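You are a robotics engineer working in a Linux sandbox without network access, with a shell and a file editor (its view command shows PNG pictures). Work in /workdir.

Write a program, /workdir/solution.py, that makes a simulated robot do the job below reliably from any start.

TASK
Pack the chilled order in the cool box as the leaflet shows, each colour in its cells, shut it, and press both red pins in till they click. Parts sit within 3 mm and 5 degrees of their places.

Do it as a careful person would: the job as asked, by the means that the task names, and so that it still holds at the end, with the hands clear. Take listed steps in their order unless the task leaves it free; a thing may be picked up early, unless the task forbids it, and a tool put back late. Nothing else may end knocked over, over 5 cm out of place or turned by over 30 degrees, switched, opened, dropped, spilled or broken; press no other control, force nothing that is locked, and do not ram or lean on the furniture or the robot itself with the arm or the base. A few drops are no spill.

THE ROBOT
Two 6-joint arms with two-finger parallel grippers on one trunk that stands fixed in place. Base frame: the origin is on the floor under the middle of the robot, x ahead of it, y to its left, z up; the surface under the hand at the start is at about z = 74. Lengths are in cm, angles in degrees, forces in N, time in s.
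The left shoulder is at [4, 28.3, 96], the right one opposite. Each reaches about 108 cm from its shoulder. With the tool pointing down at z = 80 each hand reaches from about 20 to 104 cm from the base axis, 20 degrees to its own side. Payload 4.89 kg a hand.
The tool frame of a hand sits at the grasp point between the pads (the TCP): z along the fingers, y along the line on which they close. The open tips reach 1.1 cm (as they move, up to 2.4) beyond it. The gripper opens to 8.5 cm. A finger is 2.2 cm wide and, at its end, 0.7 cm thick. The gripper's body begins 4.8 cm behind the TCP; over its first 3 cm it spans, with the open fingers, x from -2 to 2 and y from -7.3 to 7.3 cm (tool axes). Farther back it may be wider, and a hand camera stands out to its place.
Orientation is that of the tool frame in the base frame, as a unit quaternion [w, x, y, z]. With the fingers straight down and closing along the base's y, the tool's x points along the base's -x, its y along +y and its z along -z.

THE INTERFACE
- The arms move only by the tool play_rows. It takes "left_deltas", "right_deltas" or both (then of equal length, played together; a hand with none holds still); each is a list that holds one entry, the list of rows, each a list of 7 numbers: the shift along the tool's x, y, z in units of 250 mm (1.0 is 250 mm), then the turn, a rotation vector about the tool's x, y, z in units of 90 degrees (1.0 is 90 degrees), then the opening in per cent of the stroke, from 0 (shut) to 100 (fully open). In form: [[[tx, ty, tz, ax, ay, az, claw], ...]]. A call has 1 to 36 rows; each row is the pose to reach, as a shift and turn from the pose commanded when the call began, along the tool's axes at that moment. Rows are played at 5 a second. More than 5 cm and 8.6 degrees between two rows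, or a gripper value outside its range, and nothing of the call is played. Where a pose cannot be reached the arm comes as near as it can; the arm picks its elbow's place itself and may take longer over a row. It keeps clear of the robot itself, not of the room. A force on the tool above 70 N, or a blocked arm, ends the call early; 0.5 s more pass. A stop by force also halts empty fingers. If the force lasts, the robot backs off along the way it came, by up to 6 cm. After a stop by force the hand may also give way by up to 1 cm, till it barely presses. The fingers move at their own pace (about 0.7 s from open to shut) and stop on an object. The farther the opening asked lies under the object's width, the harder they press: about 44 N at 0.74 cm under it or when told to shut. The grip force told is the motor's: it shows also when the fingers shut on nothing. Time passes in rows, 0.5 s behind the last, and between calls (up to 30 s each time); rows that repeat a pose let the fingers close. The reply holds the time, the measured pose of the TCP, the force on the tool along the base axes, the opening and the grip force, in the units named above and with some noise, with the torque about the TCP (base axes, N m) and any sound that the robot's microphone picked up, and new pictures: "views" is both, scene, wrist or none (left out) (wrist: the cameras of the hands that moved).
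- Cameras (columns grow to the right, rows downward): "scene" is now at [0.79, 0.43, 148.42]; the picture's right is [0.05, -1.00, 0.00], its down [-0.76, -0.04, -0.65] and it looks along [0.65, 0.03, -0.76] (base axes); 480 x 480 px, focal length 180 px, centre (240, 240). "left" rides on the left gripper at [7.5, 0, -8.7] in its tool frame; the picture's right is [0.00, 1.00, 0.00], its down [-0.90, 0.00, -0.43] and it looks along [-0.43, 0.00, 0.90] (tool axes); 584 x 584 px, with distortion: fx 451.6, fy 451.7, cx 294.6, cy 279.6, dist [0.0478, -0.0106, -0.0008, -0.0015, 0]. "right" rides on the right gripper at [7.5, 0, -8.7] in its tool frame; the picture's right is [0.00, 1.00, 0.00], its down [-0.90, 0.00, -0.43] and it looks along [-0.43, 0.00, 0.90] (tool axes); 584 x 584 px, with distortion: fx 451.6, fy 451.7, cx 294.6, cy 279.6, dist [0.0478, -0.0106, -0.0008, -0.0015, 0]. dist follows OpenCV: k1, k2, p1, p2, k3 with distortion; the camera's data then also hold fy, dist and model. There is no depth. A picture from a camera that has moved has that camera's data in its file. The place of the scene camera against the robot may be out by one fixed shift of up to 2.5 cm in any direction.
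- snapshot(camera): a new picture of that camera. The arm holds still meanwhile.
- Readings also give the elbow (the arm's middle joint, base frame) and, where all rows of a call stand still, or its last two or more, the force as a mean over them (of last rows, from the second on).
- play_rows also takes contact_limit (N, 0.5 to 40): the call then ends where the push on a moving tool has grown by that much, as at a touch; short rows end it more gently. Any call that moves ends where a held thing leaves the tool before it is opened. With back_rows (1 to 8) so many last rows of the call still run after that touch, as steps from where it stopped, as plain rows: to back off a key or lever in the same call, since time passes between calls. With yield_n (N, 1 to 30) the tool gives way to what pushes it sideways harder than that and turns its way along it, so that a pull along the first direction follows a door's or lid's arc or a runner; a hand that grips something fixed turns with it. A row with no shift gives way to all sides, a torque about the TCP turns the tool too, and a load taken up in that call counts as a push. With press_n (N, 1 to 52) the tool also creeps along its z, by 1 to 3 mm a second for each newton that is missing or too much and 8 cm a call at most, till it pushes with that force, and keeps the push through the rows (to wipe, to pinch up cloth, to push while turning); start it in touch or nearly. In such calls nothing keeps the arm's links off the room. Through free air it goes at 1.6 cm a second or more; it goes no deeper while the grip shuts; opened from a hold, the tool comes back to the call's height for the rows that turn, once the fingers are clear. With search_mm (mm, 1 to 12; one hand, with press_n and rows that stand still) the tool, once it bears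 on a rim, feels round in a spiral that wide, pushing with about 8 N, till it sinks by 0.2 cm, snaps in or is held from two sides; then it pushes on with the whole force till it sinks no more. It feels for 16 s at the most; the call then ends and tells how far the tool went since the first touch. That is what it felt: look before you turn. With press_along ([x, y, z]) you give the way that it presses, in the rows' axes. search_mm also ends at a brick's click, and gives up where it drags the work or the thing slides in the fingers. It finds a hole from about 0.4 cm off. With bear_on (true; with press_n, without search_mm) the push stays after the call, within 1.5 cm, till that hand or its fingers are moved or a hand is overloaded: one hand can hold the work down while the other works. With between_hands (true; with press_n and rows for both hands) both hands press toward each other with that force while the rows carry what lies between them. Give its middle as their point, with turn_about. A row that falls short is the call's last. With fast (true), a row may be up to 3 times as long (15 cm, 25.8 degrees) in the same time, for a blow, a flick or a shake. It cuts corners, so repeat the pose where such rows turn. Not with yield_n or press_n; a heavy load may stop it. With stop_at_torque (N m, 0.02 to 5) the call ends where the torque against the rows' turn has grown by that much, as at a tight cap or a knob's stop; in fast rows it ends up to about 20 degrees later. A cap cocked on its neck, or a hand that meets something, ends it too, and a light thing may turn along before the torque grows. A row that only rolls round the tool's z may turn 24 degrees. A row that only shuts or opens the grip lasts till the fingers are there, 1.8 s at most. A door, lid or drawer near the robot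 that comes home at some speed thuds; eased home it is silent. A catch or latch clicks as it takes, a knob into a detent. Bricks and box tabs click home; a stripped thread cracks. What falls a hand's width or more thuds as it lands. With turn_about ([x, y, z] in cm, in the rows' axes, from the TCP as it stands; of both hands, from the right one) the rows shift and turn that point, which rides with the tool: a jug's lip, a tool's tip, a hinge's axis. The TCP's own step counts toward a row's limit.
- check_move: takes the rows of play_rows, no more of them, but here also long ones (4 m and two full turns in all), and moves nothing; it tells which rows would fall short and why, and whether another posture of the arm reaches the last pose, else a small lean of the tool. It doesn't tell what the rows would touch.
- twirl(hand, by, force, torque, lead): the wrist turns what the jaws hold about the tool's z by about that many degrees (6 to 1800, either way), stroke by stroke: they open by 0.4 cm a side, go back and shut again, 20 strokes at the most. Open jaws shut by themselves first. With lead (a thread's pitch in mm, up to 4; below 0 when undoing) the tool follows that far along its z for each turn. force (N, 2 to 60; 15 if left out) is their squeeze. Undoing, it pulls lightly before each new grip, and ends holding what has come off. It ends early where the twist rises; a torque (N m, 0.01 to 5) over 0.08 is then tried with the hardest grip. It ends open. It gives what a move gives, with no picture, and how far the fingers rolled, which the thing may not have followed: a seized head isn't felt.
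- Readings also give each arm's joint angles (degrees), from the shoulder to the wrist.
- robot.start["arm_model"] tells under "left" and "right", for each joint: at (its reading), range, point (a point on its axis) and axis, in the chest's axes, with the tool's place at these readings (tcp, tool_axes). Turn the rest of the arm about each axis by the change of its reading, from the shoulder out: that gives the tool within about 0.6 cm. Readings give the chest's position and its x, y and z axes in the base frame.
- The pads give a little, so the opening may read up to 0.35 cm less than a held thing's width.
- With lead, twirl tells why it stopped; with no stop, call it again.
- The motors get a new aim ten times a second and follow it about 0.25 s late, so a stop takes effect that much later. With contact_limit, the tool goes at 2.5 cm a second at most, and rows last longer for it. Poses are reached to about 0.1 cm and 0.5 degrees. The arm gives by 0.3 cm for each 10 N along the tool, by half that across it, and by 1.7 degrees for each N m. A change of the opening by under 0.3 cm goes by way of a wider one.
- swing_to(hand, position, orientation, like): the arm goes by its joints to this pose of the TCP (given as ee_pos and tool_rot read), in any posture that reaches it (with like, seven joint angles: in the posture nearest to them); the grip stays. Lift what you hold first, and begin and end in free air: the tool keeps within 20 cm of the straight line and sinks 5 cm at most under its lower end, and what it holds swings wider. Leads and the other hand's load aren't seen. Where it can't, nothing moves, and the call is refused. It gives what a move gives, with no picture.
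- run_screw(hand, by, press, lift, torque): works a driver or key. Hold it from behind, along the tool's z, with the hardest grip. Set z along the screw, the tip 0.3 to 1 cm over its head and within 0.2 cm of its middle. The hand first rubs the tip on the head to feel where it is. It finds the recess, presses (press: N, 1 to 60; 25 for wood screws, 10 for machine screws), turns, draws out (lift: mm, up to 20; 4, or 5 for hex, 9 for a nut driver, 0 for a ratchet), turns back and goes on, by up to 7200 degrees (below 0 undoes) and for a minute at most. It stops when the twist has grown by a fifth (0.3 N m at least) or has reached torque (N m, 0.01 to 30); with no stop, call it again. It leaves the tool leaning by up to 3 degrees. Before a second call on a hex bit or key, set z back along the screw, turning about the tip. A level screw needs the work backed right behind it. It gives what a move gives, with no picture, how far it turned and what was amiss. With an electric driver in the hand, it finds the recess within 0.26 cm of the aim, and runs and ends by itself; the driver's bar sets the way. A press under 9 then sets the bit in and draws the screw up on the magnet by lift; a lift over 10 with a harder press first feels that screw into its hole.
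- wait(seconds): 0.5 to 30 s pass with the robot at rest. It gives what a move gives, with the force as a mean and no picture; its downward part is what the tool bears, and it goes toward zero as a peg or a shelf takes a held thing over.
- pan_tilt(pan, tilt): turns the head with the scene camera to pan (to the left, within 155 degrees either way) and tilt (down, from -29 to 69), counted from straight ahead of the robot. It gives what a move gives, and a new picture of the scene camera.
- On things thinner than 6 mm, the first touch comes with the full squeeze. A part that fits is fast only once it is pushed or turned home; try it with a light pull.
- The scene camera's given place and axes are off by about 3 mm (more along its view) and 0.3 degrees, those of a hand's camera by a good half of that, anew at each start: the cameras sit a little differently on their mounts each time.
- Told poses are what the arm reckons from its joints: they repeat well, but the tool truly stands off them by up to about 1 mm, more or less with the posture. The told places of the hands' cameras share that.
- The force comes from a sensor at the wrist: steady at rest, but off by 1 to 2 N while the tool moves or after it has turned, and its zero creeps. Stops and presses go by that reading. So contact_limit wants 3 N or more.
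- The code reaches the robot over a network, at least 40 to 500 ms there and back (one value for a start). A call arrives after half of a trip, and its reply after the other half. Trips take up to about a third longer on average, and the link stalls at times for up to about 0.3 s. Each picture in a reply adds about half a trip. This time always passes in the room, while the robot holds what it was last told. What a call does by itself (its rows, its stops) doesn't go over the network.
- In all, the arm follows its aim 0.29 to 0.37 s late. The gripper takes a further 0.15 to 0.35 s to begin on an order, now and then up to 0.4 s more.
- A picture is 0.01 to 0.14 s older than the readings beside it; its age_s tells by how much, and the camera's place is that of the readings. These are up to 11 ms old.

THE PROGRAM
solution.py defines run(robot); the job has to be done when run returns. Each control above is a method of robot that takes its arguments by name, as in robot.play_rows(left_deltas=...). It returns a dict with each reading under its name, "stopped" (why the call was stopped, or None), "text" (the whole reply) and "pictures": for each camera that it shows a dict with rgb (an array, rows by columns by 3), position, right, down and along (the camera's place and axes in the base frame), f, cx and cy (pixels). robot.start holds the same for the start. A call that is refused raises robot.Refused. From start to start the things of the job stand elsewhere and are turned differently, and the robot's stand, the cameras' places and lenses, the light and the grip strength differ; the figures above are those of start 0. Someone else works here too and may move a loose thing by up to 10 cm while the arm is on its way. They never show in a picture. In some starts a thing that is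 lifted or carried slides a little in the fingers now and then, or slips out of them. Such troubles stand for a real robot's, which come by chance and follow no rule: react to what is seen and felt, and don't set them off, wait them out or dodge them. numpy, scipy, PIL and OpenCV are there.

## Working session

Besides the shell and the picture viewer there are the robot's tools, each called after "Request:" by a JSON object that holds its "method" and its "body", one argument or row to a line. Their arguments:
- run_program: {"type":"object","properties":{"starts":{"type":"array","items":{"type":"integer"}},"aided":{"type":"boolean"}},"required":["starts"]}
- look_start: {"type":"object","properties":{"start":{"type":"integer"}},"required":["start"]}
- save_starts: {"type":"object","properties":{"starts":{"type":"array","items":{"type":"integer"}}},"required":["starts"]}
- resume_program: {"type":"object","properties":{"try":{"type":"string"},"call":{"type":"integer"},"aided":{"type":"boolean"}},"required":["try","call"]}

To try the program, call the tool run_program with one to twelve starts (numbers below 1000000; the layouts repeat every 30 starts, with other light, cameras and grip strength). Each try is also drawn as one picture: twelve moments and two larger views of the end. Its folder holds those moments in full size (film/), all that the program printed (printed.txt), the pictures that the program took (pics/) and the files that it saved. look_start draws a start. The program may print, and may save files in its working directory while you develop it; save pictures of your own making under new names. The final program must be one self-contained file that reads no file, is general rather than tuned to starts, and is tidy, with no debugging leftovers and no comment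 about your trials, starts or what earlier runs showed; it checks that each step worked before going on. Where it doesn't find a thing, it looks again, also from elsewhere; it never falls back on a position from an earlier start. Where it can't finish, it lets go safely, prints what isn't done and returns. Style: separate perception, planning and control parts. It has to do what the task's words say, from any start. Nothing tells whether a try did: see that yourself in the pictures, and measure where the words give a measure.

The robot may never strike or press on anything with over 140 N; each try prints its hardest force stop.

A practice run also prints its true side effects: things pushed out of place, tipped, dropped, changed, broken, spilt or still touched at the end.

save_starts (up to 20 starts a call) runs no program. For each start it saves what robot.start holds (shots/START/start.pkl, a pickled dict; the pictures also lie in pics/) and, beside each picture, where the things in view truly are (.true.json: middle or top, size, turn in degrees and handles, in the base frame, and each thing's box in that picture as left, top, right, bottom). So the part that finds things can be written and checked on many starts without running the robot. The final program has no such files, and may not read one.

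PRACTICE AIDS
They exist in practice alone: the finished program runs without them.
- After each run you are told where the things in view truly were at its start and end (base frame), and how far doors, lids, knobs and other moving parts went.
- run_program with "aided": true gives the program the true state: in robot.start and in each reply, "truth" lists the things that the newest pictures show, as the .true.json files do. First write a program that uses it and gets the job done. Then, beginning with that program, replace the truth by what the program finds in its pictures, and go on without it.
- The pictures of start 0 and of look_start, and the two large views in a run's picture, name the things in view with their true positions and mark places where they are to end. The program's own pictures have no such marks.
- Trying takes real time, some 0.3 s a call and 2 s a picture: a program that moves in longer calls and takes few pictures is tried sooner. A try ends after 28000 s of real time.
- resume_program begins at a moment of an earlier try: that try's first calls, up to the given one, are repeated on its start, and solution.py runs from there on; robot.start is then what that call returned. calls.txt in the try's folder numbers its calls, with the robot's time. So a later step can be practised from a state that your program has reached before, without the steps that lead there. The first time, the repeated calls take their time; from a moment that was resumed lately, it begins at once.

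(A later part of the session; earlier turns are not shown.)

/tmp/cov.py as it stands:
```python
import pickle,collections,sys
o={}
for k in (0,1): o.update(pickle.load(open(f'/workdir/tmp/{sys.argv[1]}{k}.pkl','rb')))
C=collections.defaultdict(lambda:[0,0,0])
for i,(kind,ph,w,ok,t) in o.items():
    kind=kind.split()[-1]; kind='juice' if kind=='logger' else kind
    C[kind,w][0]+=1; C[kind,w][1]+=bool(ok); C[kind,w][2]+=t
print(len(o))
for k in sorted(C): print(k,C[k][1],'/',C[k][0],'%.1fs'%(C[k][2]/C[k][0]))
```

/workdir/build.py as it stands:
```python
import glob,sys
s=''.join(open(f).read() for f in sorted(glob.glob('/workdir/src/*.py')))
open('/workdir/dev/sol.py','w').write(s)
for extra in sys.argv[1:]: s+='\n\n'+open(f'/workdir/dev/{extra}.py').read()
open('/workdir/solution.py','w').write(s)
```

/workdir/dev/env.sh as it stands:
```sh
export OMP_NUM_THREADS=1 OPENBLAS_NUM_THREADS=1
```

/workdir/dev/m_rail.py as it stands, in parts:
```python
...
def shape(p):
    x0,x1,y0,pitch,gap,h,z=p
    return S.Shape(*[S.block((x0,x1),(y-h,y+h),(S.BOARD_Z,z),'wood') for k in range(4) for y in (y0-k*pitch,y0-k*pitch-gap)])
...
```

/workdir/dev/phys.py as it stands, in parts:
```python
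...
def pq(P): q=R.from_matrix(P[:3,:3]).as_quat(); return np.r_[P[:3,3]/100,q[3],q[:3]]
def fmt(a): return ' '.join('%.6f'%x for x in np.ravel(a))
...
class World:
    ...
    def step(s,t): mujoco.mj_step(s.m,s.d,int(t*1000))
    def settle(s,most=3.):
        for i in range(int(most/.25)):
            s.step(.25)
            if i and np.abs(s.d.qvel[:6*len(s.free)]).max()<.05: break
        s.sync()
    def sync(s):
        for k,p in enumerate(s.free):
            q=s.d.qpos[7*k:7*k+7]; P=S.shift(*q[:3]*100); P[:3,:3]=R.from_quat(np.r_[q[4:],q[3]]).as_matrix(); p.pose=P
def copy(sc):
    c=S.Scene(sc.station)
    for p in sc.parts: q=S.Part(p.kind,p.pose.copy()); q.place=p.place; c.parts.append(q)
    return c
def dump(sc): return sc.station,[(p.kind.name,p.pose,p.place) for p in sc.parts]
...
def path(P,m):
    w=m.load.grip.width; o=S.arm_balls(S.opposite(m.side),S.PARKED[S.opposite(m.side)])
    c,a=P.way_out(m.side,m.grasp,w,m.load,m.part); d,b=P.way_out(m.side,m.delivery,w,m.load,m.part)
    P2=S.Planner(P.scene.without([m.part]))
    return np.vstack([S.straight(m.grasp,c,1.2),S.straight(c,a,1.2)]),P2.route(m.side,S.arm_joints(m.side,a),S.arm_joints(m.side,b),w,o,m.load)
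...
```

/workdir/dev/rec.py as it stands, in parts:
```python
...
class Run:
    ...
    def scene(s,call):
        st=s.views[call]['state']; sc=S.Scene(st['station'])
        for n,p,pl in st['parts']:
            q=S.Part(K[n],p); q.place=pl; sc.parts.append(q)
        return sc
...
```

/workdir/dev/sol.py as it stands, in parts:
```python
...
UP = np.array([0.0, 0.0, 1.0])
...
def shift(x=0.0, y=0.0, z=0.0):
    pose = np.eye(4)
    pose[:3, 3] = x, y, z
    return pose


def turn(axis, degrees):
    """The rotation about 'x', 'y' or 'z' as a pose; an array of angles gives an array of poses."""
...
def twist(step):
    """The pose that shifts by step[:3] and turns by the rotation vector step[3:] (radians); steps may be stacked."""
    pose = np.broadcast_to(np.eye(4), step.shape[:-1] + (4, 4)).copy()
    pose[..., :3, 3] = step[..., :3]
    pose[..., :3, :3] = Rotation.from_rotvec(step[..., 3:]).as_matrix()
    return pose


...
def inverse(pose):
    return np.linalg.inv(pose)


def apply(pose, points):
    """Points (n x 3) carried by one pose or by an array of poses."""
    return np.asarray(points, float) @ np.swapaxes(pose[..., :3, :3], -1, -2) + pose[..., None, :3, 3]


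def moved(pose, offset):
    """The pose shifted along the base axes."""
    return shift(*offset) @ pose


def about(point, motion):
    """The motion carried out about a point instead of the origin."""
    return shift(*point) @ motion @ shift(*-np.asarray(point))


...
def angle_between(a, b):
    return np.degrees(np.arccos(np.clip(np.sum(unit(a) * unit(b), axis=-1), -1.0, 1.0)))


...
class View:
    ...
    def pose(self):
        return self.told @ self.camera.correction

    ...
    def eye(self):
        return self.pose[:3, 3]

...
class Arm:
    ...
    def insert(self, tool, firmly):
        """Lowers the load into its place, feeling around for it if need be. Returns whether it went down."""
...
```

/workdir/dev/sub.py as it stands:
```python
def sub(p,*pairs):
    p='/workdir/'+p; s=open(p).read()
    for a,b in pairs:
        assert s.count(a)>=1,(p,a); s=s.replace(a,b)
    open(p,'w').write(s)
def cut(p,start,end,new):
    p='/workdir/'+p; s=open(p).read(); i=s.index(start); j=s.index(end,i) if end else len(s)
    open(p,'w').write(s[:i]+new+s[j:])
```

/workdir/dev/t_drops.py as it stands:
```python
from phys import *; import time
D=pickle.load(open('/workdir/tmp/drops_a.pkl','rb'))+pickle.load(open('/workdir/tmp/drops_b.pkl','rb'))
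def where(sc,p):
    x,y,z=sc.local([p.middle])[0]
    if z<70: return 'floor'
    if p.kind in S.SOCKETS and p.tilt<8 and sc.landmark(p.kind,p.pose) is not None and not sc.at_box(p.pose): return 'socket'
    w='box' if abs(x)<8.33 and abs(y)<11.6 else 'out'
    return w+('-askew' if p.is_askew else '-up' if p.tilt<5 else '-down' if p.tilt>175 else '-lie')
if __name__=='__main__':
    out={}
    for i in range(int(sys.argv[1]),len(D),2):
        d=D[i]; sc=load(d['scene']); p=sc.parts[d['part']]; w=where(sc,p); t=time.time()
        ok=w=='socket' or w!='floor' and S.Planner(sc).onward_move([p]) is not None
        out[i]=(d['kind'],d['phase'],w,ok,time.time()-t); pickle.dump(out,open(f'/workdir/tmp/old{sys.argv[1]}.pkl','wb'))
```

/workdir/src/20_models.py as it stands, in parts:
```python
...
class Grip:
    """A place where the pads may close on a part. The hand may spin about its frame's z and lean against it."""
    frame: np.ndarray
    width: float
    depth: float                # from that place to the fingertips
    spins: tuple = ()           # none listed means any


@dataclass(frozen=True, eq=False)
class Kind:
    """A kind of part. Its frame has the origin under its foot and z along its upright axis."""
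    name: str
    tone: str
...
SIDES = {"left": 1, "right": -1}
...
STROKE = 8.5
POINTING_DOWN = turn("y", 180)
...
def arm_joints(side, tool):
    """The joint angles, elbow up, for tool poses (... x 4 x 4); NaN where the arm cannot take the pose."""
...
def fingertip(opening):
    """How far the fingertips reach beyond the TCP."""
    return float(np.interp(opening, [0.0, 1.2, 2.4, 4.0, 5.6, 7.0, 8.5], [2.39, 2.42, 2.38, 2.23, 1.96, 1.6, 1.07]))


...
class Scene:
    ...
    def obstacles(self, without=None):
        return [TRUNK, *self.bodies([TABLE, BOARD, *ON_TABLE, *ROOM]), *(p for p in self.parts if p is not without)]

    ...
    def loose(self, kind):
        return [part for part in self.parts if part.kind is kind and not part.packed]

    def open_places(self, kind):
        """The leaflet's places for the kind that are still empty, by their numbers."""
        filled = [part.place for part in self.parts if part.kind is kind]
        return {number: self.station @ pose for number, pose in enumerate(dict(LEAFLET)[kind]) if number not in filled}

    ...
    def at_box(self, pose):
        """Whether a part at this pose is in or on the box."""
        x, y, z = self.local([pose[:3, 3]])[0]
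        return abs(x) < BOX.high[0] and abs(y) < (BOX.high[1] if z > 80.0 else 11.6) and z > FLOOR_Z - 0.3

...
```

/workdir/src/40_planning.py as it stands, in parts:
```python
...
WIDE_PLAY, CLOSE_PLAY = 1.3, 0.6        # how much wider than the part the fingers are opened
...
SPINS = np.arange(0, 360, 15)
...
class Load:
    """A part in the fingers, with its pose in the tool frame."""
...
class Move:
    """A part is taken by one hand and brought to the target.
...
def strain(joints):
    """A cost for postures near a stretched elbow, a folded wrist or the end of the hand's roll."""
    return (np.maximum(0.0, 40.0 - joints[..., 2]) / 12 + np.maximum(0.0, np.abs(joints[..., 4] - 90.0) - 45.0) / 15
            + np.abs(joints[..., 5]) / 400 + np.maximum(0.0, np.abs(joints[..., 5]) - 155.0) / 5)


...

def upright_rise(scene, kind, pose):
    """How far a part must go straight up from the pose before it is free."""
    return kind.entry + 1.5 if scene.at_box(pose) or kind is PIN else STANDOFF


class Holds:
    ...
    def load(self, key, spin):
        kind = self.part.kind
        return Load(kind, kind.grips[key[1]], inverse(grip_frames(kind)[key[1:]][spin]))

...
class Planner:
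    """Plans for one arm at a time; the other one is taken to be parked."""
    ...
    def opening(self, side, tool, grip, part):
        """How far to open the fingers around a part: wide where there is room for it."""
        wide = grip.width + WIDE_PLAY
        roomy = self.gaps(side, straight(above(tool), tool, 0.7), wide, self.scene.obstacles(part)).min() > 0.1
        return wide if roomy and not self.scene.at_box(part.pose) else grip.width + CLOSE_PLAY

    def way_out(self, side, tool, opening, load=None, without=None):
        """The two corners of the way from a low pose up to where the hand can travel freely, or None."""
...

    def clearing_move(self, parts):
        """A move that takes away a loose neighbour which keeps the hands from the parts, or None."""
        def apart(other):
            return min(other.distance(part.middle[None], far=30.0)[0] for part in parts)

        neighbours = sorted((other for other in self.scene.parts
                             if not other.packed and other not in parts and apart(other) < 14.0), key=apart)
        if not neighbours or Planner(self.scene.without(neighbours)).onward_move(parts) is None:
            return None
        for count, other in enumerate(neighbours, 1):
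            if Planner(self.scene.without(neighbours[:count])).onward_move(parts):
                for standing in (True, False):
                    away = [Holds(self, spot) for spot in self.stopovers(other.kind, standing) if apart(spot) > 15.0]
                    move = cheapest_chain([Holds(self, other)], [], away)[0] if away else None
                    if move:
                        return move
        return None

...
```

View /tmp/cases.png

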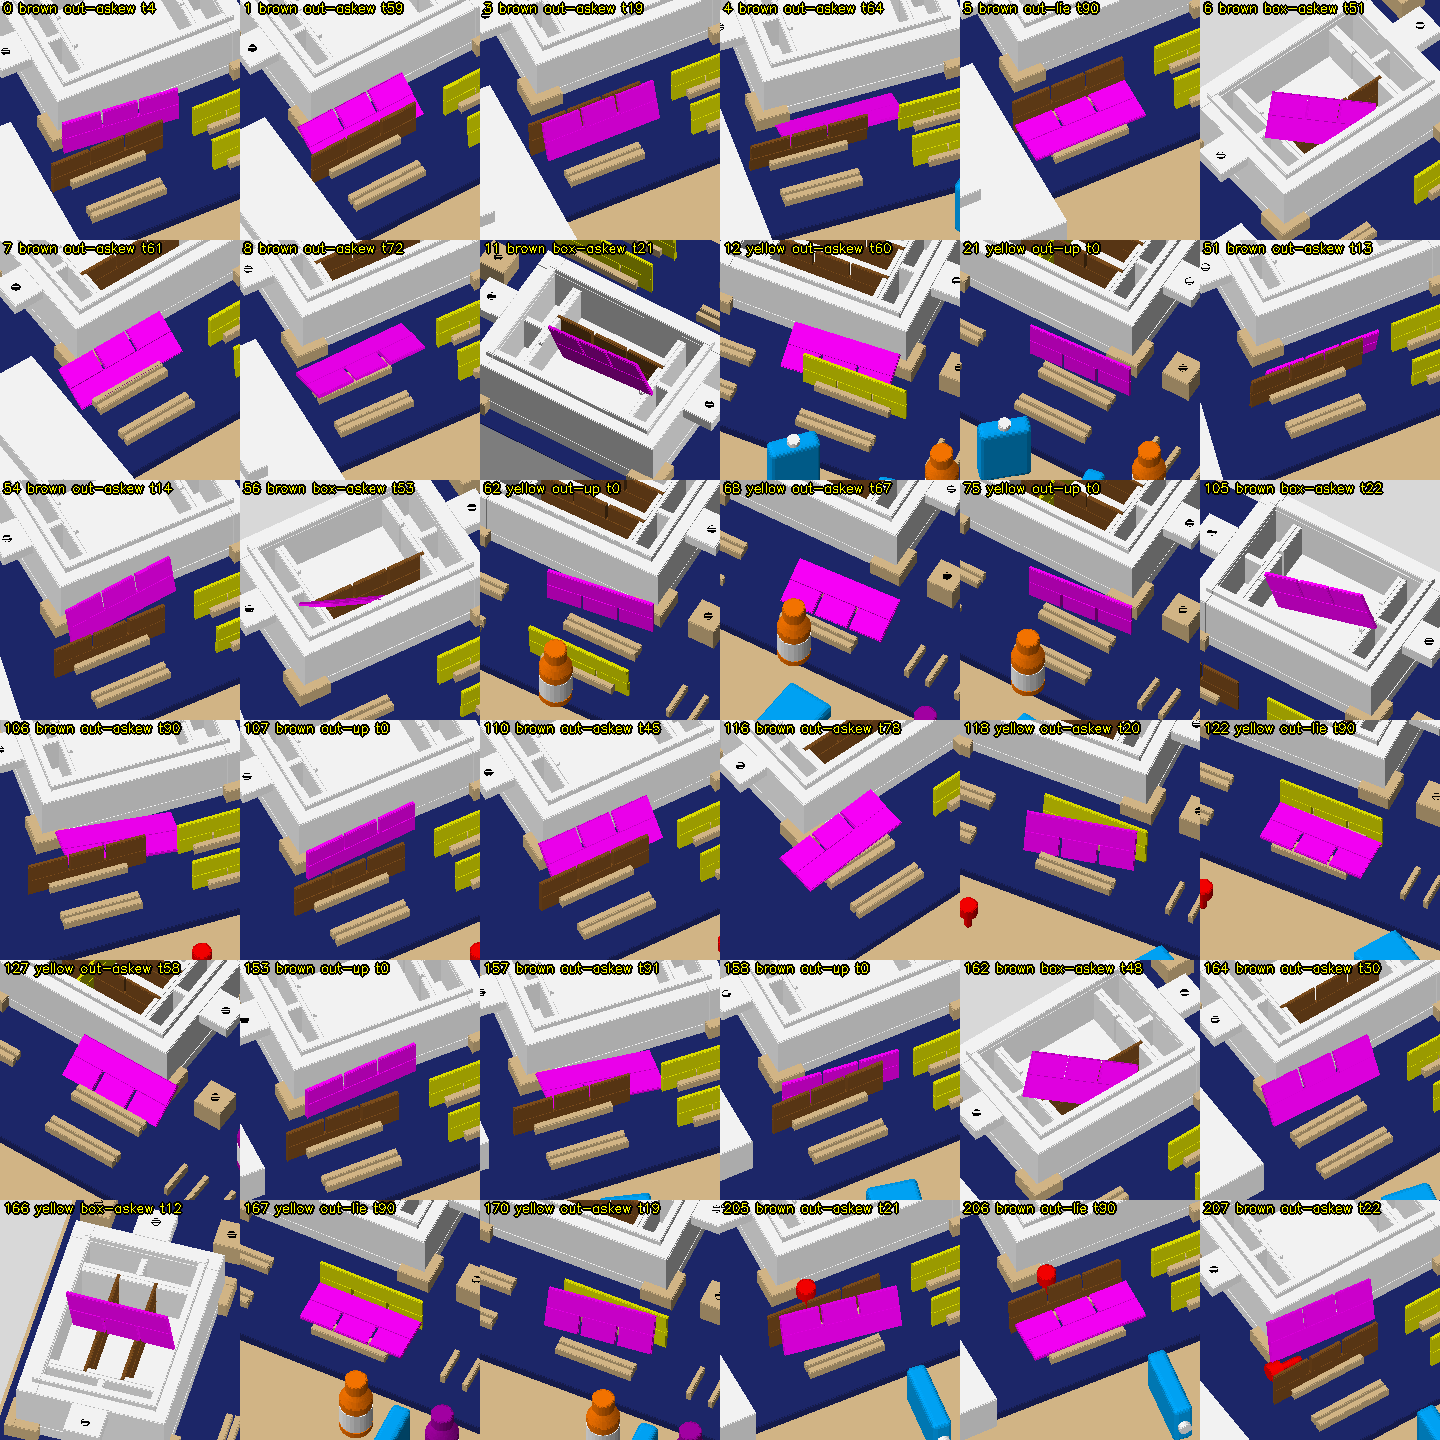

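```bash
cd /workdir/dev && cat mock.py | head -60; cat t_plan.py; python3 /tmp/cov.py old | head -3; pkill -f t_drops.py; cp -r ../src ../tmp/src_015
```

```text
"""Kinematic mock robot (no pictures) for offline tests of planning."""
import sys; sys.path.insert(0,'/workdir/dev')
import numpy as np, pickle, copy
from scipy.spatial.transform import Rotation as Rot
import sol as S
class Mock:
    def __init__(s,n):
        s.start=pickle.load(open(f'/workdir/shots/{n}/start.pkl','rb'))
        import json,glob
        tr={}
        s.start['truth']=json.load(open(f'/workdir/shots/{n}/pics/000_scene.true.json'))['things']
        s.r=copy.copy(s.start); s.rows=0; s.calls=0
    def play_rows(s,**k):
        s.calls+=1
        for side in('left','right'):
            if side+'_deltas' in k:
                w,x,y,z=s.r[side+'_tool_rot']; T=S.shift(*s.r[side+'_ee_pos']); T[:3,:3]=Rot.from_quat([x,y,z,w]).as_matrix()
                rows=k[side+'_deltas'][0]; s.rows+=len(rows); r=np.array(rows[-1])
                T=T@S.twist(np.r_[r[:3]*25,r[3:6]*np.pi/2]); q=Rot.from_matrix(T[:3,:3]).as_quat()
                s.r=copy.copy(s.r); s.r[side+'_ee_pos']=T[:3,3]; s.r[side+'_tool_rot']=np.roll(q,1); s.r[side+'_joint angles']=np.insert(S.arm_joints(side,T),2,0)
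        s.r['stopped']=None
        return s.r
from viz import *; from data import *; import time
def describe(sc,m):
    T=m.part.pose@S.inverse(m.load.in_hand); U=m.target@S.inverse(m.load.in_hand)
    return f"{m.part.kind.name[:4]}{'' if m.part.tilt<20 else '_'}{m.side[0].upper()}{m.part.kind.grips.index(m.load.grip)}:{S.angle_between(T[:3,2],-S.UP):.0f}/{S.angle_between(U[:3,2],-S.UP):.0f}{'' if m.place is not None else '>>'+('up' if m.target[2,2]>.9 else 'lie')}"
_cc=S.cheapest_chain
def cc(*a):
    r=_cc(*a); S.Planner.cost=r[1]; return r
S.cheapest_chain=cc
def simulate(sc,tag):
    P=S.Planner(sc); log=[]; t=time.time(); nm=0
    for kind,goals in S.LEAFLET:
        k=0
        while sc.open_places(kind):
            k+=1
            try:
                if k>12: raise S.Trouble('loop')
                m=P.next_move(kind)
                o=S.arm_balls(S.opposite(m.side),S.PARKED[S.opposite(m.side)]); w=m.load.grip.width
                a=P.way_out(m.side,m.part.pose@S.inverse(m.load.in_hand),w,m.load,m.part)[1]; b=P.way_out(m.side,m.target@S.inverse(m.load.in_hand),w,m.load,m.part)[1]
                P.route(m.side,S.arm_joints(m.side,a),S.arm_joints(m.side,b),w,o,m.load)
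            except S.Trouble as e:
                log.append(f'!!{e}')
                for g,pose in sc.open_places(kind).items():
                    p=[p for p in sc.parts if p.kind is kind and not p.packed][0]; log.append(f'{sc.local([p.middle])[0]} {p.pose[:3,2]}'); p.pose=pose; p.place=g
                break
            nm+=1
            if P.cost>5.5 or m.place is None: log.append(describe(sc,m)+'(%.1f)'%P.cost)
            m.part.pose=m.target; m.part.place=m.place
    print(tag,sc.station[:2,3].round(),nm,'t%.0f'%(time.time()-t),*log,flush=True)
if __name__=='__main__':
    for n in map(int,sys.argv[1:]): simulate(layout(n),n)
532
('block', 'box-askew') 2 / 2 1.9s
('block', 'box-lie') 1 / 1 3.3s
```

```bash
cd /workdir && cat > /tmp/e1.py <<'E'
import sys; sys.path.insert(0,'dev')
from sub import *
sub('src/20_models.py',
('''    spins: tuple = ()           # none listed means any
''','''    spins: tuple = ()           # none listed means any
    skew: float = 0.0           # how much wider the part is for pads that meet it at a slant

    @property
    def span(self):
        return self.width + self.skew
'''))
sub('src/40_planning.py',
('''def upright_rise(''','''def pinching_frames(part):
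    """Yields turns of the tool whose pads nearly face two sides of a part, each with the normal of those sides."""
    if part.kind.is_round:
        normals = (part.pose @ turn("z", np.degrees(np.arctan2(*part.pose[2, 1::-1])) + SPINS[:12]))[:, :3, 1]
    else:
        normals = part.pose[:3, :3].T
    for normal in normals:
        heading, slope = np.degrees([np.arctan2(-normal[0], normal[1]), np.arctan2(normal[2], np.hypot(*normal[:2]))])
        rolls = [slope] if part.kind.is_round else [slope, *range(-45, 46, 15)]
        for roll, lean in product(rolls, range(-60, 61, 20)):
            if max(abs(roll), abs(roll - slope)) < 46.0:
                yield turn("z", heading) @ turn("x", roll) @ turn("y", lean) @ POINTING_DOWN, normal


def pinches(part):
    """Yields ways to pinch a part wherever it offers two opposite sides: the tool's pose, the grip and its cost."""
    rows, (places, normals, _) = part.shape.edge_samples, part.shape.patches
    points = apply(part.pose, np.vstack([rows[:, :3], rows[:, :3], places]))
    normals = np.vstack([rows[:, 6:9], rows[:, 9:12], normals]) @ part.pose[:3, :3].T
    for frame, normal in pinching_frames(part):
        (x, y, z), across = (points @ frame[:3, :3]).T, points @ normal
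        sides = [s * normals @ normal > 0.97 for s in (-1, 1)]
        for station in np.linspace(x.min() - 0.5, x.max() + 0.5, int(np.ptp(x)) + 3):
            between = np.abs(x - station) < 1.05
            first, second = sorted(z[between & side].min(initial=np.inf) for side in sides)
            if not second < first + 2.0:
                continue
            for depth in (0.6, 1.1) if part.kind.is_round else (0.18, 0.5, 1.0):
                held = between & (z < second + depth)
                width, span = np.ptp(across[held]), np.ptp(y[held])
                if max(width, span) + CLOSE_PLAY < STROKE:
                    pads = frame @ shift(station, y[held].min() + span / 2, second + depth)
                    lever = np.linalg.norm((part.middle - pads[:3, 3])[:2])
                    cost = 0.4 / depth + (second - first) + lever / 5 + (angle_between(frame[:3, 2], -UP) / 35) ** 2
                    grip = Grip(inverse(part.pose) @ pads, width, depth, skew=max(span - width, 0.0))
                    for spin in (0, 180):
                        yield pads @ shift(z=-fingertip(width)) @ turn("z", spin), grip, cost


def upright_rise('''),
('''    def clearing_move(''','''    def snatch(self, part):
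        """A move that takes a fallen part however it can be pinched, to lay it out in the open, or None."""
        options = list(pinches(part))
        tools, bodies = np.array([tool for tool, _, _ in options]), self.scene.obstacles(part)
        openings = np.array([np.ceil(5 * (grip.span + CLOSE_PLAY)) / 5 for _, grip, _ in options])
        costs = np.tile([cost for _, _, cost in options], (len(SIDES), 1))
        for cost, side in zip(costs, SIDES):
            cost += strain(arm_joints(side, tools))
            cost += sum(2.0 * (np.abs(tools - tool).max(axis=(1, 2)) < 0.6) for tool in self.spoilt)
        order = np.argsort(costs, axis=None)[:np.isfinite(costs).sum()]
        for batch in np.array_split(order, len(order) // 400 + 1):
            hands, picks = np.unravel_index(batch, costs.shape)
            gaps = np.zeros(len(batch))
            for hand, opening in set(zip(hands, openings[picks])):
                alike = (hands == hand) & (openings[picks] == opening)
                gaps[alike] = self.gaps(list(SIDES)[hand], tools[picks[alike]], opening, bodies + [part])
            for k in np.argsort(costs[hands, picks] + 4 * np.maximum(0.0, 0.4 - gaps)):
                side, (tool, grip, _) = list(SIDES)[hands[k]], options[picks[k]]
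                if gaps[k] > 0.05 and self.way_out(side, tool, grip.span + CLOSE_PLAY, None, part):
                    return Move(part, side, Load(part.kind, grip, inverse(tool) @ part.pose), None)
        return None

    def clearing_move('''))
E
python3 /tmp/e1.py && python3 build.py hook && cd dev && . ./env.sh && cat > t_snatch.py <<'E'
from t_drops import *
o={}
for k in (0,1): o.update(pickle.load(open(f'/workdir/tmp/old{k}.pkl','rb')))
hard=[i for i in range(len(D)) if i in o and not o[i][3] and o[i][2]!='floor']
if __name__=='__main__':
    out={}
    for i in hard[int(sys.argv[1])::2]:
        d=D[i]; sc=load(d['scene']); p=sc.parts[d['part']]; t=time.time(); m=S.Planner(sc).snatch(p)
        out[i]=(d['kind'],d['phase'],o[i][2],m and (m.side,m.grasp,m.load.grip.width,m.load.grip.skew,m.load.grip.depth),time.time()-t); pickle.dump(out,open(f'/workdir/tmp/sn{sys.argv[1]}.pkl','wb'))
E
(timeout 560 python3 t_snatch.py 0 & timeout 560 python3 t_snatch.py 1; wait); python3 /tmp/cov.py sn
```

```text
133
('block', 'box-up') 1 / 1 0.3s
('block', 'out-askew') 5 / 5 0.3s
('block', 'out-lie') 3 / 3 0.2s
('juice', 'box-askew') 1 / 1 0.2s
('juice', 'box-up') 1 / 1 0.2s
('juice', 'out-askew') 3 / 4 0.3s
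('juice', 'out-lie') 7 / 7 0.2s
('lid', 'box-askew') 4 / 4 0.2s
('lid', 'out-askew') 5 / 5 0.3s
('pin', 'out-askew') 4 / 6 0.3s
('pin', 'out-down') 0 / 1 1.3s
('pin', 'out-lie') 6 / 11 0.3s
('strip', 'box-askew') 21 / 23 0.5s
('strip', 'box-up') 1 / 1 0.3s
('strip', 'out-askew') 40 / 41 0.6s
('strip', 'out-lie') 5 / 9 1.8s
('strip', 'out-up') 10 / 10 0.4s
```

```bash
cd /workdir/dev && cat > toy.py <<'E'
"""a two-finger hand of fixed orientation in the toy world"""
from t_drops import *
KP=np.array([6700,6700,3300.]); PC=np.polyfit(np.array([0,1.2,2.4,4,5.6,7,8.5])/200,np.array([2.39,2.42,2.38,2.23,1.96,1.6,1.07])/100,3)[::-1]
class Hand(World):
    def __init__(s,sc,tool,opening,mu=.6):
        s.T0=tool; c='contype="2" conaffinity="1" mass=".01"'; F=''
        for k,g in enumerate((1,-1)):
            F+=f'<body gravcomp="1"><joint name="f{k}" type="slide" axis="0 {g} 0" range="0 .0425" armature="2" damping="300"/><geom type="box" pos="0 {g*.0035} -.0185" size=".011 .0035 .0185" friction="1 .02 .001" priority="1" condim="4" {c}/><geom type="box" pos="0 {g*.0095} -.022" size=".007 .0035 .015" {c}/>'
            F+=f'<geom type="capsule" fromto="-.012 {g*.009} -.044 .012 {g*.009} -.044" size=".0085" {c}/><geom type="capsule" fromto="0 {g*.025} -.049 0 {g*.04} -.075" size=".0095" {c}/></body>'
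        J=''.join(f'<joint name="j{k}" type="slide" axis="{fmt(np.eye(3)[k])}" armature="2" damping="200"/>' for k in range(3))
        body=f'<body pos="{fmt(pq(tool)[:3])}" quat="{fmt(pq(tool)[3:])}" gravcomp="1">{J}<geom type="capsule" fromto="0 -.022 -.069 0 .022 -.069" size=".022" {c}/><body gravcomp="1"><joint name="z" type="slide" axis="0 0 1" armature="1"/><inertial pos="0 0 0" mass=".01" diaginertia="1e-6 1e-6 1e-6"/>{F}</body></body>'
        ex=f'<equality><joint joint1="f1" joint2="f0" solref=".003 1" solimp=".99 .999 .001"/><joint joint1="z" joint2="f0" polycoef="{fmt(PC)} 0" solref=".003 1" solimp=".99 .999 .001"/></equality><actuator>'+''.join(f'<position joint="j{k}" kp="{KP[k]}"/>' for k in range(3))+'<position joint="f0" kp="24000" forcerange="-44 44"/></actuator>'
        super().__init__(sc,mu,(body,ex)); s.a=7*len(s.free); s.d.qpos[s.a+3]=S.fingertip(opening)/100; s.d.qpos[s.a+4:s.a+6]=s.d.ctrl[3]=opening/200; s.most=0
    @property
    def tool(s): return s.T0@S.shift(*100*s.d.qpos[s.a:s.a+3])
    @property
    def width(s): return 100*s.d.qpos[s.a+4:s.a+6].sum()
    @property
    def force(s): return -s.T0[:3,:3]@(KP*(s.d.ctrl[:3]-s.d.qpos[s.a:s.a+3])-200*s.d.qvel[6*len(s.free):6*len(s.free)+3])
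    def fingers(s,o): s.d.ctrl[3]=o/200 if o else -.01; s.step(1.); s.most=max(s.most,np.linalg.norm(s.force))
    def move(s,T,limit=1e9,v=2.5,press=None):
        a=s.d.ctrl[:3].copy(); b=(S.inverse(s.T0)@T)[:3,3]/100; n=int(np.linalg.norm(b-a)*100/v/.02)+1; F0=s.force; dz=0; left=None
        for k in range(1,n+1):
            if press: dz+=(s.force[2]-press)*.002*.02
            s.d.ctrl[:3]=a+(b-a)*k/n+s.T0[2,:3]*dz; s.step(.02); s.most=max(s.most,np.linalg.norm(s.force))
            if np.linalg.norm(s.force-F0)>limit: s.d.ctrl[:3]=s.d.qpos[s.a:s.a+3]*.5+.5*s.d.ctrl[:3]; s.step(.2); return True
        s.step(.1); return False
def noisy(sc,rng):
    c=copy(sc)
    for p in c.parts:
        if not p.packed:
            k=np.r_[.06,.06,.06,np.radians([1,1,1])] if p.is_askew else np.r_[.06,.06,0,0,0,np.radians(.7)]
            p.pose=S.about(p.middle,S.twist(rng.normal(size=6)*k))@p.pose
    return c
def try_snatch(sc,p,P,m):
    g=m.load.grip; T=m.grasp; o=P.opening(m.side,T,g,m.part); corner,top=P.way_out(m.side,T,o,None,m.part); h=Hand(sc,top,o)
    def fail(why): h.fingers(o); h.move(corner,v=6); h.move(top,v=6); h.settle(); return why,h
    if h.move(corner,11,v=5): return fail('approach')
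    if g.depth<.2: h.move(S.moved(T,-.4*S.UP),5,v=1)
    elif h.move(T,5): return fail('met')
    h.fingers(0)
    if not max(g.width-.6,g.width/2)<h.width<g.span+.3: return fail('miss %.2f'%h.width)
    if h.move(corner,11) or h.move(top,11,v=5): return fail('stuck')
    h.step(.5); h.sync()
    if h.width<g.width/2: return fail('lost')
    return 'ok',h
E
cat > t_toy.py <<'E'
from toy import *; from t_snatch import hard
out={}
for i in hard[int(sys.argv[1])::2]:
    d=D[i]; sc=load(d['scene']); p=sc.parts[d['part']]; rng=np.random.default_rng(i); log=[]; spoilt=[]; t=time.time(); w=where(sc,p)
    for k in range(4):
        b=noisy(sc,rng); P=S.Planner(b); P.spoilt=spoilt; m=P.snatch(b.parts[d['part']])
        if m is None: log.append('NONE'); break
        why,h=try_snatch(sc,p,P,m); g=m.load.grip; log.append(f'{why}(w{g.width:.1f}+{g.skew:.1f} d{g.depth} F{h.most:.0f})')
        if why=='ok': break
        spoilt.append(m.grasp)
    print(i,d['kind'],w,*log,flush=True)
E
. ./env.sh; sed -i 's/wide = grip.width + WIDE_PLAY$/wide = grip.span + WIDE_PLAY/; s/else grip.width + CLOSE_PLAY/else grip.span + CLOSE_PLAY/' ../src/40_planning.py; grep -n "span" ../src/40_planning.py; cd .. && python3 build.py hook; cd dev; (timeout 560 python3 t_toy.py 0 > /tmp/t0.txt 2>&1 & timeout 560 python3 t_toy.py 1 > /tmp/t1.txt 2>&1; wait); cat /tmp/t0.txt /tmp/t1.txt | sort -k2,3 -s | grep -v -E '^[0-9]+ [a-z ]+ [a-z-]+ ok'; cat /tmp/t0.txt /tmp/t1.txt | wc -l
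```

```text
187:                width, span = np.ptp(across[held]), np.ptp(y[held])
188:                if max(width, span) + CLOSE_PLAY < STROKE:
189:                    pads = frame @ shift(station, y[held].min() + span / 2, second + depth)
192:                    grip = Grip(inverse(part.pose) @ pads, width, depth, skew=max(span - width, 0.0))
326:        wide = grip.span + WIDE_PLAY
328:        return wide if roomy and not self.scene.at_box(part.pose) else grip.span + CLOSE_PLAY
434:        openings = np.array([np.ceil(5 * (grip.span + CLOSE_PLAY)) / 5 for _, grip, _ in options])
448:                if gaps[k] > 0.05 and self.way_out(side, tool, grip.span + CLOSE_PLAY, None, part):
340 beet juice out-askew NONE
0 brown strip out-askew miss -0.08(w0.3+0.3 d1.0 F2) miss 5.57(w7.0+0.3 d0.5 F12) stuck(w4.7+0.3 d0.18 F15) NONE
5 brown strip out-lie NONE
7 brown strip out-askew stuck(w4.7+0.2 d0.18 F10) lost(w4.9+0.2 d0.18 F9) stuck(w4.9+0.2 d0.18 F8) stuck(w4.7+0.2 d0.18 F11)
106 brown strip out-askew stuck(w7.0+0.0 d0.5 F18) stuck(w7.0+0.0 d0.5 F22) miss 6.16(w7.1+0.0 d0.5 F26) stuck(w7.6+0.0 d0.5 F22)
110 brown strip out-askew miss 0.84(w0.3+0.2 d0.18 F15) miss 4.47(w6.3+0.2 d0.5 F4) miss 5.43(w6.3+0.2 d0.5 F7) lost(w4.9+0.2 d0.18 F9)
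157 brown strip out-askew lost(w7.5+0.0 d0.5 F11) stuck(w5.8+0.0 d0.5 F15) NONE
207 brown strip out-askew stuck(w0.3+0.1 d1.0 F14) ok(w0.3+0.1 d1.0 F5)
258 brown strip out-lie NONE
305 brown strip box-askew NONE
360 brown strip out-askew stuck(w4.7+0.2 d0.18 F12) stuck(w4.7+0.2 d0.18 F15) miss 5.59(w6.6+0.2 d0.5 F10) miss 5.76(w6.6+0.1 d0.5 F9)
407 brown strip out-askew lost(w4.7+0.3 d0.18 F12) miss -0.07(w0.3+0.0 d0.18 F9) miss -0.08(w7.4+0.0 d0.18 F25) NONE
458 brown strip out-askew miss 3.40(w6.6+0.2 d0.5 F15) stuck(w5.4+0.3 d0.18 F19) miss 6.22(w7.0+0.4 d0.5 F15) miss 3.46(w4.7+0.2 d0.18 F36)
464 brown strip out-askew stuck(w0.3+0.9 d1.0 F11) stuck(w0.3+0.8 d1.0 F9) stuck(w0.3+0.9 d1.0 F13) stuck(w0.3+0.9 d1.0 F10)
1 brown strip out-askew stuck(w0.3+0.2 d0.18 F7) stuck(w0.3+0.6 d1.0 F11) ok(w0.3+0.4 d1.0 F4)
4 brown strip out-askew stuck(w0.3+0.6 d1.0 F10) stuck(w0.3+0.6 d1.0 F10) ok(w0.3+0.5 d1.0 F7)
164 brown strip out-askew stuck(w0.3+0.7 d1.0 F10) ok(w0.3+0.9 d1.0 F10)
206 brown strip out-lie NONE
257 brown strip out-askew miss 0.85(w0.3+0.2 d0.5 F4) stuck(w0.3+0.8 d1.0 F10) ok(w0.3+0.1 d1.0 F6)
260 brown strip box-askew met(w6.5+0.0 d1.0 F6) ok(w0.3+0.4 d1.0 F6)
359 brown strip box-askew NONE
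408 brown strip box-askew miss -0.08(w4.5+0.0 d0.18 F5) NONE
412 brown strip box-askew stuck(w6.3+0.0 d0.5 F14) stuck(w7.4+0.0 d0.5 F17) ok(w5.0+0.0 d0.5 F1)
457 brown strip out-lie NONE
556 brown strip out-askew miss 5.41(w6.2+0.2 d0.5 F17) stuck(w4.7+0.1 d0.18 F14) stuck(w6.3+0.1 d0.5 F37) stuck(w6.2+0.2 d0.5 F27)
141 carrot juice out-lie met(w3.5+0.0 d1.1 F7) ok(w3.5+0.0 d0.6 F4)
294 carrot juice out-lie stuck(w2.7+0.0 d1.1 F12) stuck(w3.5+0.0 d1.1 F16) stuck(w3.5+0.0 d1.1 F17) stuck(w2.7+0.0 d1.1 F13)
483 ice block out-askew stuck(w5.6+0.2 d1.0 F20) stuck(w5.6+0.1 d1.0 F19) met(w5.6+0.0 d1.0 F6) met(w5.6+0.0 d1.0 F6)
89 kale juice box-askew stuck(w3.6+0.0 d0.6 F11) ok(w3.6+0.0 d0.6 F1)
201 pin out-askew NONE
304 pin out-askew NONE
99 pin out-down NONE
300 pin out-lie NONE
302 pin out-lie NONE
448 pin out-lie stuck(w2.0+0.0 d0.6 F12) stuck(w0.8+0.0 d0.6 F12) stuck(w2.0+0.0 d0.6 F13) ok(w2.0+0.0 d0.6 F1)
198 pin out-lie NONE
202 pin out-lie NONE
301 pin out-lie NONE
127 yellow strip out-askew stuck(w5.0+0.2 d0.18 F15) met(w0.3+1.1 d1.0 F7) ok(w0.3+0.5 d0.5 F8)
166 yellow strip box-askew miss -0.08(w0.3+0.0 d1.0 F1) ok(w5.0+0.0 d1.0 F1)
267 yellow strip out-lie lost(w4.4+0.0 d0.18 F10) ok(w5.0+0.0 d0.5 F1)
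321 yellow strip out-lie lost(w4.4+0.0 d0.18 F10) ok(w5.0+0.0 d1.0 F1)
368 yellow strip out-askew stuck(w0.3+1.0 d1.0 F11) ok(w0.3+0.1 d1.0 F6)
472 yellow strip out-lie lost(w4.2+0.0 d0.18 F10) ok(w5.0+0.0 d1.0 F1)
477 yellow strip out-askew stuck(w0.3+1.0 d1.0 F6) ok(w5.0+0.0 d1.0 F1)
12 yellow strip out-askew NONE
122 yellow strip out-lie lost(w4.4+0.0 d0.18 F10) ok(w5.0+0.0 d1.0 F1)
167 yellow strip out-lie lost(w4.4+0.0 d0.18 F10) ok(w5.0+0.0 d1.0 F1)
319 yellow strip out-askew stuck(w0.3+0.4 d1.0 F9) ok(w0.3+0.2 d1.0 F7)
522 yellow strip out-askew miss 5.52(w6.4+0.0 d0.5 F13) miss 5.52(w6.4+0.0 d0.5 F14) miss 5.50(w6.4+0.0 d0.5 F15) miss 5.69(w6.8+0.0 d0.5 F15)
133
```

```bash
cd /workdir && cat > /tmp/e1.py <<'E'
import sys; sys.path.insert(0,'dev')
from sub import *
sub('src/40_planning.py',
('''                if max(width, span) + CLOSE_PLAY < STROKE:
''','''                if np.ptp(across[held & (sides[0] | sides[1])]) > width - 0.05 and span + CLOSE_PLAY < STROKE:
'''))
sub('dev/toy.py',("if h.move(corner,11) or h.move(top,11,v=5)","if h.move(corner,20) or h.move(top,20,v=5)"))
E
python3 /tmp/e1.py; python3 build.py hook; cd dev; . ./env.sh; (timeout 560 python3 t_toy.py 0 > /tmp/t0.txt 2>&1 & timeout 560 python3 t_toy.py 1 > /tmp/t1.txt 2>&1; wait); cat /tmp/t0.txt /tmp/t1.txt | sort -k2,3 -s | grep -v -E '^[0-9]+ [a-z ]+ [a-z-]+ ok'; cat /tmp/t0.txt /tmp/t1.txt | wc -l; python3 draw.py $(cat /tmp/t0.txt /tmp/t1.txt | sort -k2,3 -s | grep -v ' ok' | cut -d' ' -f1)
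```

```text
340 beet juice out-askew NONE
0 brown strip out-askew miss -0.08(w0.3+0.3 d1.0 F2) NONE
5 brown strip out-lie NONE
7 brown strip out-askew lost(w4.7+0.2 d0.18 F10) ok(w0.3+0.5 d0.5 F6)
110 brown strip out-askew miss 0.84(w0.3+0.2 d0.18 F15) NONE
157 brown strip out-askew lost(w4.7+0.0 d0.18 F19) miss -0.08(w5.0+0.0 d1.0 F1) ok(w5.0+0.0 d1.0 F5)
207 brown strip out-askew lost(w0.3+0.1 d1.0 F16) ok(w0.3+1.0 d1.0 F10)
258 brown strip out-lie NONE
305 brown strip box-askew NONE
360 brown strip out-askew lost(w4.7+0.2 d0.18 F12) lost(w4.7+0.1 d0.18 F9) lost(w4.7+0.0 d0.18 F13) ok(w5.0+0.0 d1.0 F2)
407 brown strip out-askew lost(w4.7+0.3 d0.18 F12) miss -0.07(w0.3+0.0 d0.18 F9) miss 2.60(w4.7+0.1 d0.18 F15) NONE
1 brown strip out-askew lost(w4.7+0.2 d0.18 F13) ok(w0.3+0.5 d0.5 F6)
4 brown strip out-askew stuck(w0.3+0.6 d1.0 F21) ok(w0.3+0.6 d1.0 F6)
206 brown strip out-lie NONE
257 brown strip out-askew miss 0.85(w0.3+0.2 d0.5 F4) ok(w0.3+0.8 d1.0 F10)
359 brown strip box-askew NONE
408 brown strip box-askew NONE
457 brown strip out-lie NONE
556 brown strip out-askew stuck(w0.3+0.6 d0.5 F17) lost(w4.7+0.2 d0.18 F17) lost(w4.7+0.0 d0.18 F13) ok(w5.0+0.0 d1.0 F2)
141 carrot juice out-lie met(w3.5+0.0 d1.1 F7) ok(w3.5+0.0 d0.6 F4)
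294 carrot juice out-lie stuck(w3.5+0.0 d1.1 F21) ok(w3.5+0.0 d1.1 F1)
483 ice block out-askew stuck(w5.6+0.2 d1.0 F30) stuck(w5.6+0.1 d1.0 F29) lost(w5.6+0.1 d1.0 F20) met(w5.6+0.0 d1.0 F6)
201 pin out-askew NONE
304 pin out-askew NONE
99 pin out-down NONE
300 pin out-lie NONE
302 pin out-lie NONE
448 pin out-lie stuck(w2.0+0.0 d0.6 F22) stuck(w0.8+0.0 d0.6 F22) ok(w0.8+0.0 d0.6 F1)
198 pin out-lie NONE
202 pin out-lie NONE
301 pin out-lie NONE
127 yellow strip out-askew NONE
166 yellow strip box-askew miss -0.08(w0.3+0.0 d1.0 F1) ok(w5.0+0.0 d1.0 F1)
267 yellow strip out-lie lost(w4.2+0.0 d0.18 F10) ok(w5.0+0.0 d1.0 F1)
321 yellow strip out-lie lost(w4.2+0.0 d0.18 F10) ok(w5.0+0.0 d1.0 F1)
472 yellow strip out-lie lost(w4.2+0.0 d0.18 F10) ok(w5.0+0.0 d1.0 F1)
12 yellow strip out-askew NONE
122 yellow strip out-lie lost(w4.2+0.0 d0.18 F11) ok(w5.0+0.0 d1.0 F1)
167 yellow strip out-lie lost(w4.2+0.0 d0.18 F10) ok(w5.0+0.0 d1.0 F1)
133
```

View /tmp/cases.png

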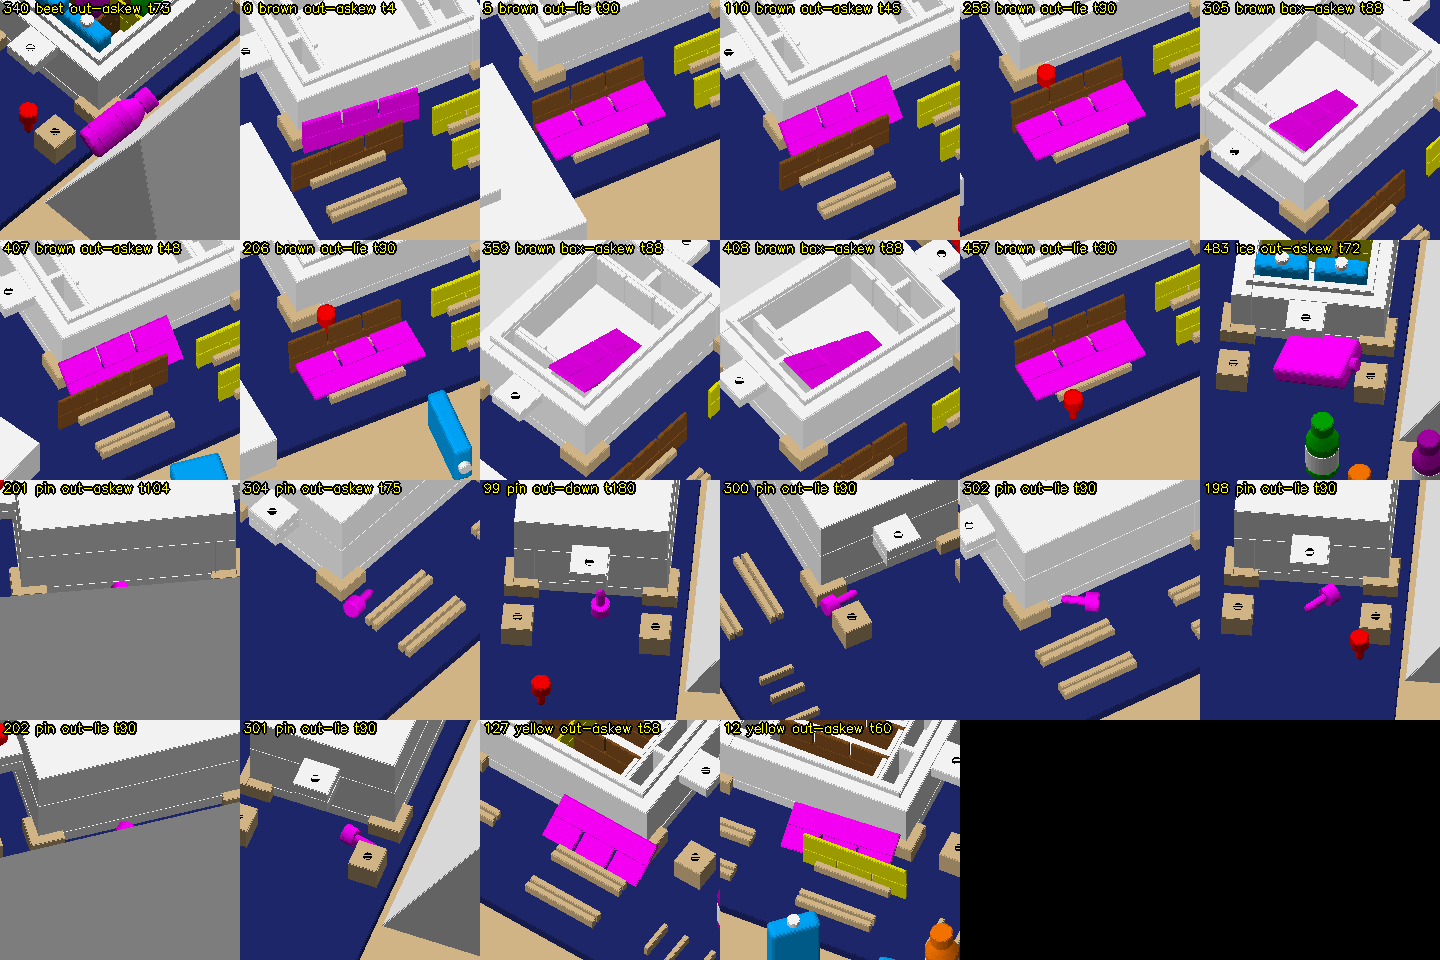

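```bash
cd /workdir && cat > /tmp/e1.py <<'E'
import sys; sys.path.insert(0,'dev')
from sub import *
sub('src/40_planning.py',
('''        normals = part.pose[:3, :3].T
''','''        normals = {grip.width: (part.pose @ grip.frame @ turn("z", grip.spins[0]))[:3, 1] for grip in part.kind.grips}.values()
'''),
('''        for roll, lean in product(rolls, range(-60, 61, 20)):
            if max(abs(roll), abs(roll - slope)) < 46.0:
                yield turn("z", heading) @''','''        for yaw, roll, lean in product((0, -30, 30), rolls, range(-60, 61, 20)):
            if max(abs(roll), np.hypot(yaw, roll - slope)) < 46.0:
                yield turn("z", heading + yaw) @'''),
('''                    cost = 0.4 / depth + (second - first) + lever / 5 + (angle_between(frame[:3, 2], -UP) / 35) ** 2
                    grip = Grip(inverse(part.pose) @ pads, width, depth, skew=max(span - width, 0.0))
''','''                    grip = Grip(inverse(part.pose) @ pads, width, depth, skew=max(span - width, 0.0))
                    cost = 0.4 / depth + second - first + grip.skew + lever / 5 + (angle_between(frame[:3, 2], -UP) / 35) ** 2
'''))
sub('dev/toy.py',("""    if g.depth<.2: h.move(S.moved(T,-.4*S.UP),5,v=1)
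    elif h.move(T,5): return fail('met')
""","""    h.move(S.moved(T,-.4*S.UP*(g.depth<.2)),5,v=1)
    if h.tool[2,3]>T[2,3]+.3: return fail('met')
"""))
sub('dev/t_toy.py',("    for k in range(4):","    if p.kind in S.STRIPS and not sc.at_box(p.pose) and S.Planner(sc).snatch(p) is None:\n        for q in sc.loose(p.kind):\n            if q is not p: q.place,q.pose=list(sc.open_places(p.kind).items())[0]; log.append('other-packed')\n    for k in range(4):"))
E
python3 /tmp/e1.py; python3 build.py hook; cd dev; . ./env.sh; time (timeout 560 python3 t_toy.py 0 > /tmp/t0.txt 2>&1 & timeout 560 python3 t_toy.py 1 > /tmp/t1.txt 2>&1; wait); cat /tmp/t0.txt /tmp/t1.txt | sort -k2,3 -s | grep -v -E '^[0-9]+ [a-z ]+ [a-z-]+ ok'; cat /tmp/t0.txt /tmp/t1.txt | wc -l
```

```text
340 beet juice out-askew NONE
0 brown strip out-askew miss -0.08(w0.3+0.1 d0.5 F2) NONE
5 brown strip out-lie other-packed ok(w5.0+0.0 d1.0 F1)
7 brown strip out-askew NONE
110 brown strip out-askew stuck(w0.3+0.1 d0.18 F26) stuck(w0.3+0.1 d0.5 F21) stuck(w0.3+0.8 d0.5 F15) miss -0.07(w0.3+0.2 d0.18 F5)
157 brown strip out-askew other-packed miss -0.08(w0.3+0.1 d0.18 F5) NONE
207 brown strip out-askew lost(w0.3+0.1 d1.0 F16) met(w0.3+0.2 d0.5 F5) ok(w0.3+0.6 d1.0 F11)
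258 brown strip out-lie other-packed ok(w5.0+0.0 d1.0 F1)
305 brown strip box-askew stuck(w5.0+2.1 d0.5 F38) stuck(w5.0+1.9 d0.5 F37) ok(w5.0+0.0 d0.5 F1)
360 brown strip out-askew other-packed NONE
407 brown strip out-askew stuck(w0.3+0.1 d0.5 F21) lost(w0.3+0.0 d0.18 F21) NONE
458 brown strip out-askew stuck(w0.3+0.2 d0.5 F20) stuck(w0.3+0.2 d1.0 F22) ok(w0.3+0.0 d1.0 F16)
1 brown strip out-askew other-packed stuck(w0.3+0.2 d0.18 F16) ok(w0.3+0.2 d0.5 F25)
4 brown strip out-askew stuck(w0.3+0.6 d1.0 F21) ok(w0.3+0.3 d0.5 F3)
164 brown strip out-askew lost(w0.3+0.5 d1.0 F7) ok(w0.3+0.6 d0.5 F12)
257 brown strip out-askew miss 0.85(w0.3+0.2 d0.5 F4) miss 0.76(w0.3+0.0 d0.5 F3) miss 1.14(w0.3+0.4 d1.0 F6) miss 0.69(w0.3+0.0 d0.5 F4)
312 brown strip box-askew miss -0.08(w0.3+0.3 d0.5 F2) ok(w5.0+0.0 d1.0 F5)
359 brown strip box-askew lost(w5.0+1.4 d0.5 F5) ok(w5.0+0.0 d1.0 F1)
408 brown strip box-askew stuck(w5.0+1.5 d0.18 F44) met(w5.0+2.2 d0.18 F5) NONE
457 brown strip out-lie other-packed ok(w5.0+0.0 d1.0 F1)
556 brown strip out-askew stuck(w0.3+0.6 d0.5 F17) lost(w0.3+0.2 d0.18 F9) lost(w0.3+0.2 d0.5 F12) miss -0.08(w0.3+0.5 d0.18 F5)
141 carrot juice out-lie met(w3.5+0.0 d1.1 F5) ok(w3.5+0.0 d0.6 F4)
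294 carrot juice out-lie stuck(w3.5+0.0 d1.1 F21) ok(w3.5+0.0 d1.1 F1)
483 ice block out-askew lost(w5.6+0.4 d1.0 F5) lost(w5.6+0.7 d1.0 F8) stuck(w5.6+0.1 d1.0 F28) stuck(w5.6+1.1 d1.0 F21)
201 pin out-askew NONE
99 pin out-down NONE
300 pin out-lie NONE
302 pin out-lie NONE
448 pin out-lie stuck(w2.0+0.0 d0.6 F20) stuck(w2.0+0.5 d0.6 F22) ok(w2.0+0.0 d0.6 F12)
198 pin out-lie NONE
202 pin out-lie NONE
301 pin out-lie NONE
127 yellow strip out-askew NONE
166 yellow strip box-askew miss -0.08(w0.3+0.0 d1.0 F1) ok(w5.0+0.0 d1.0 F1)
267 yellow strip out-lie stuck(w5.0+0.8 d0.18 F26) ok(w5.0+0.0 d1.0 F2)
321 yellow strip out-lie stuck(w5.0+0.8 d0.18 F38) ok(w5.0+1.2 d0.5 F11)
472 yellow strip out-lie stuck(w5.0+0.8 d0.18 F37) ok(w5.0+0.0 d1.0 F2)
12 yellow strip out-askew other-packed NONE
122 yellow strip out-lie stuck(w5.0+0.8 d0.18 F47) stuck(w5.0+0.8 d0.5 F25) stuck(w5.0+0.8 d0.5 F24) ok(w5.0+0.8 d0.5 F19)
167 yellow strip out-lie stuck(w5.0+0.8 d0.18 F40) ok(w5.0+0.0 d1.0 F1)
133
real	4m27.013s
user	8m12.270s
sys	0m0.541s
```

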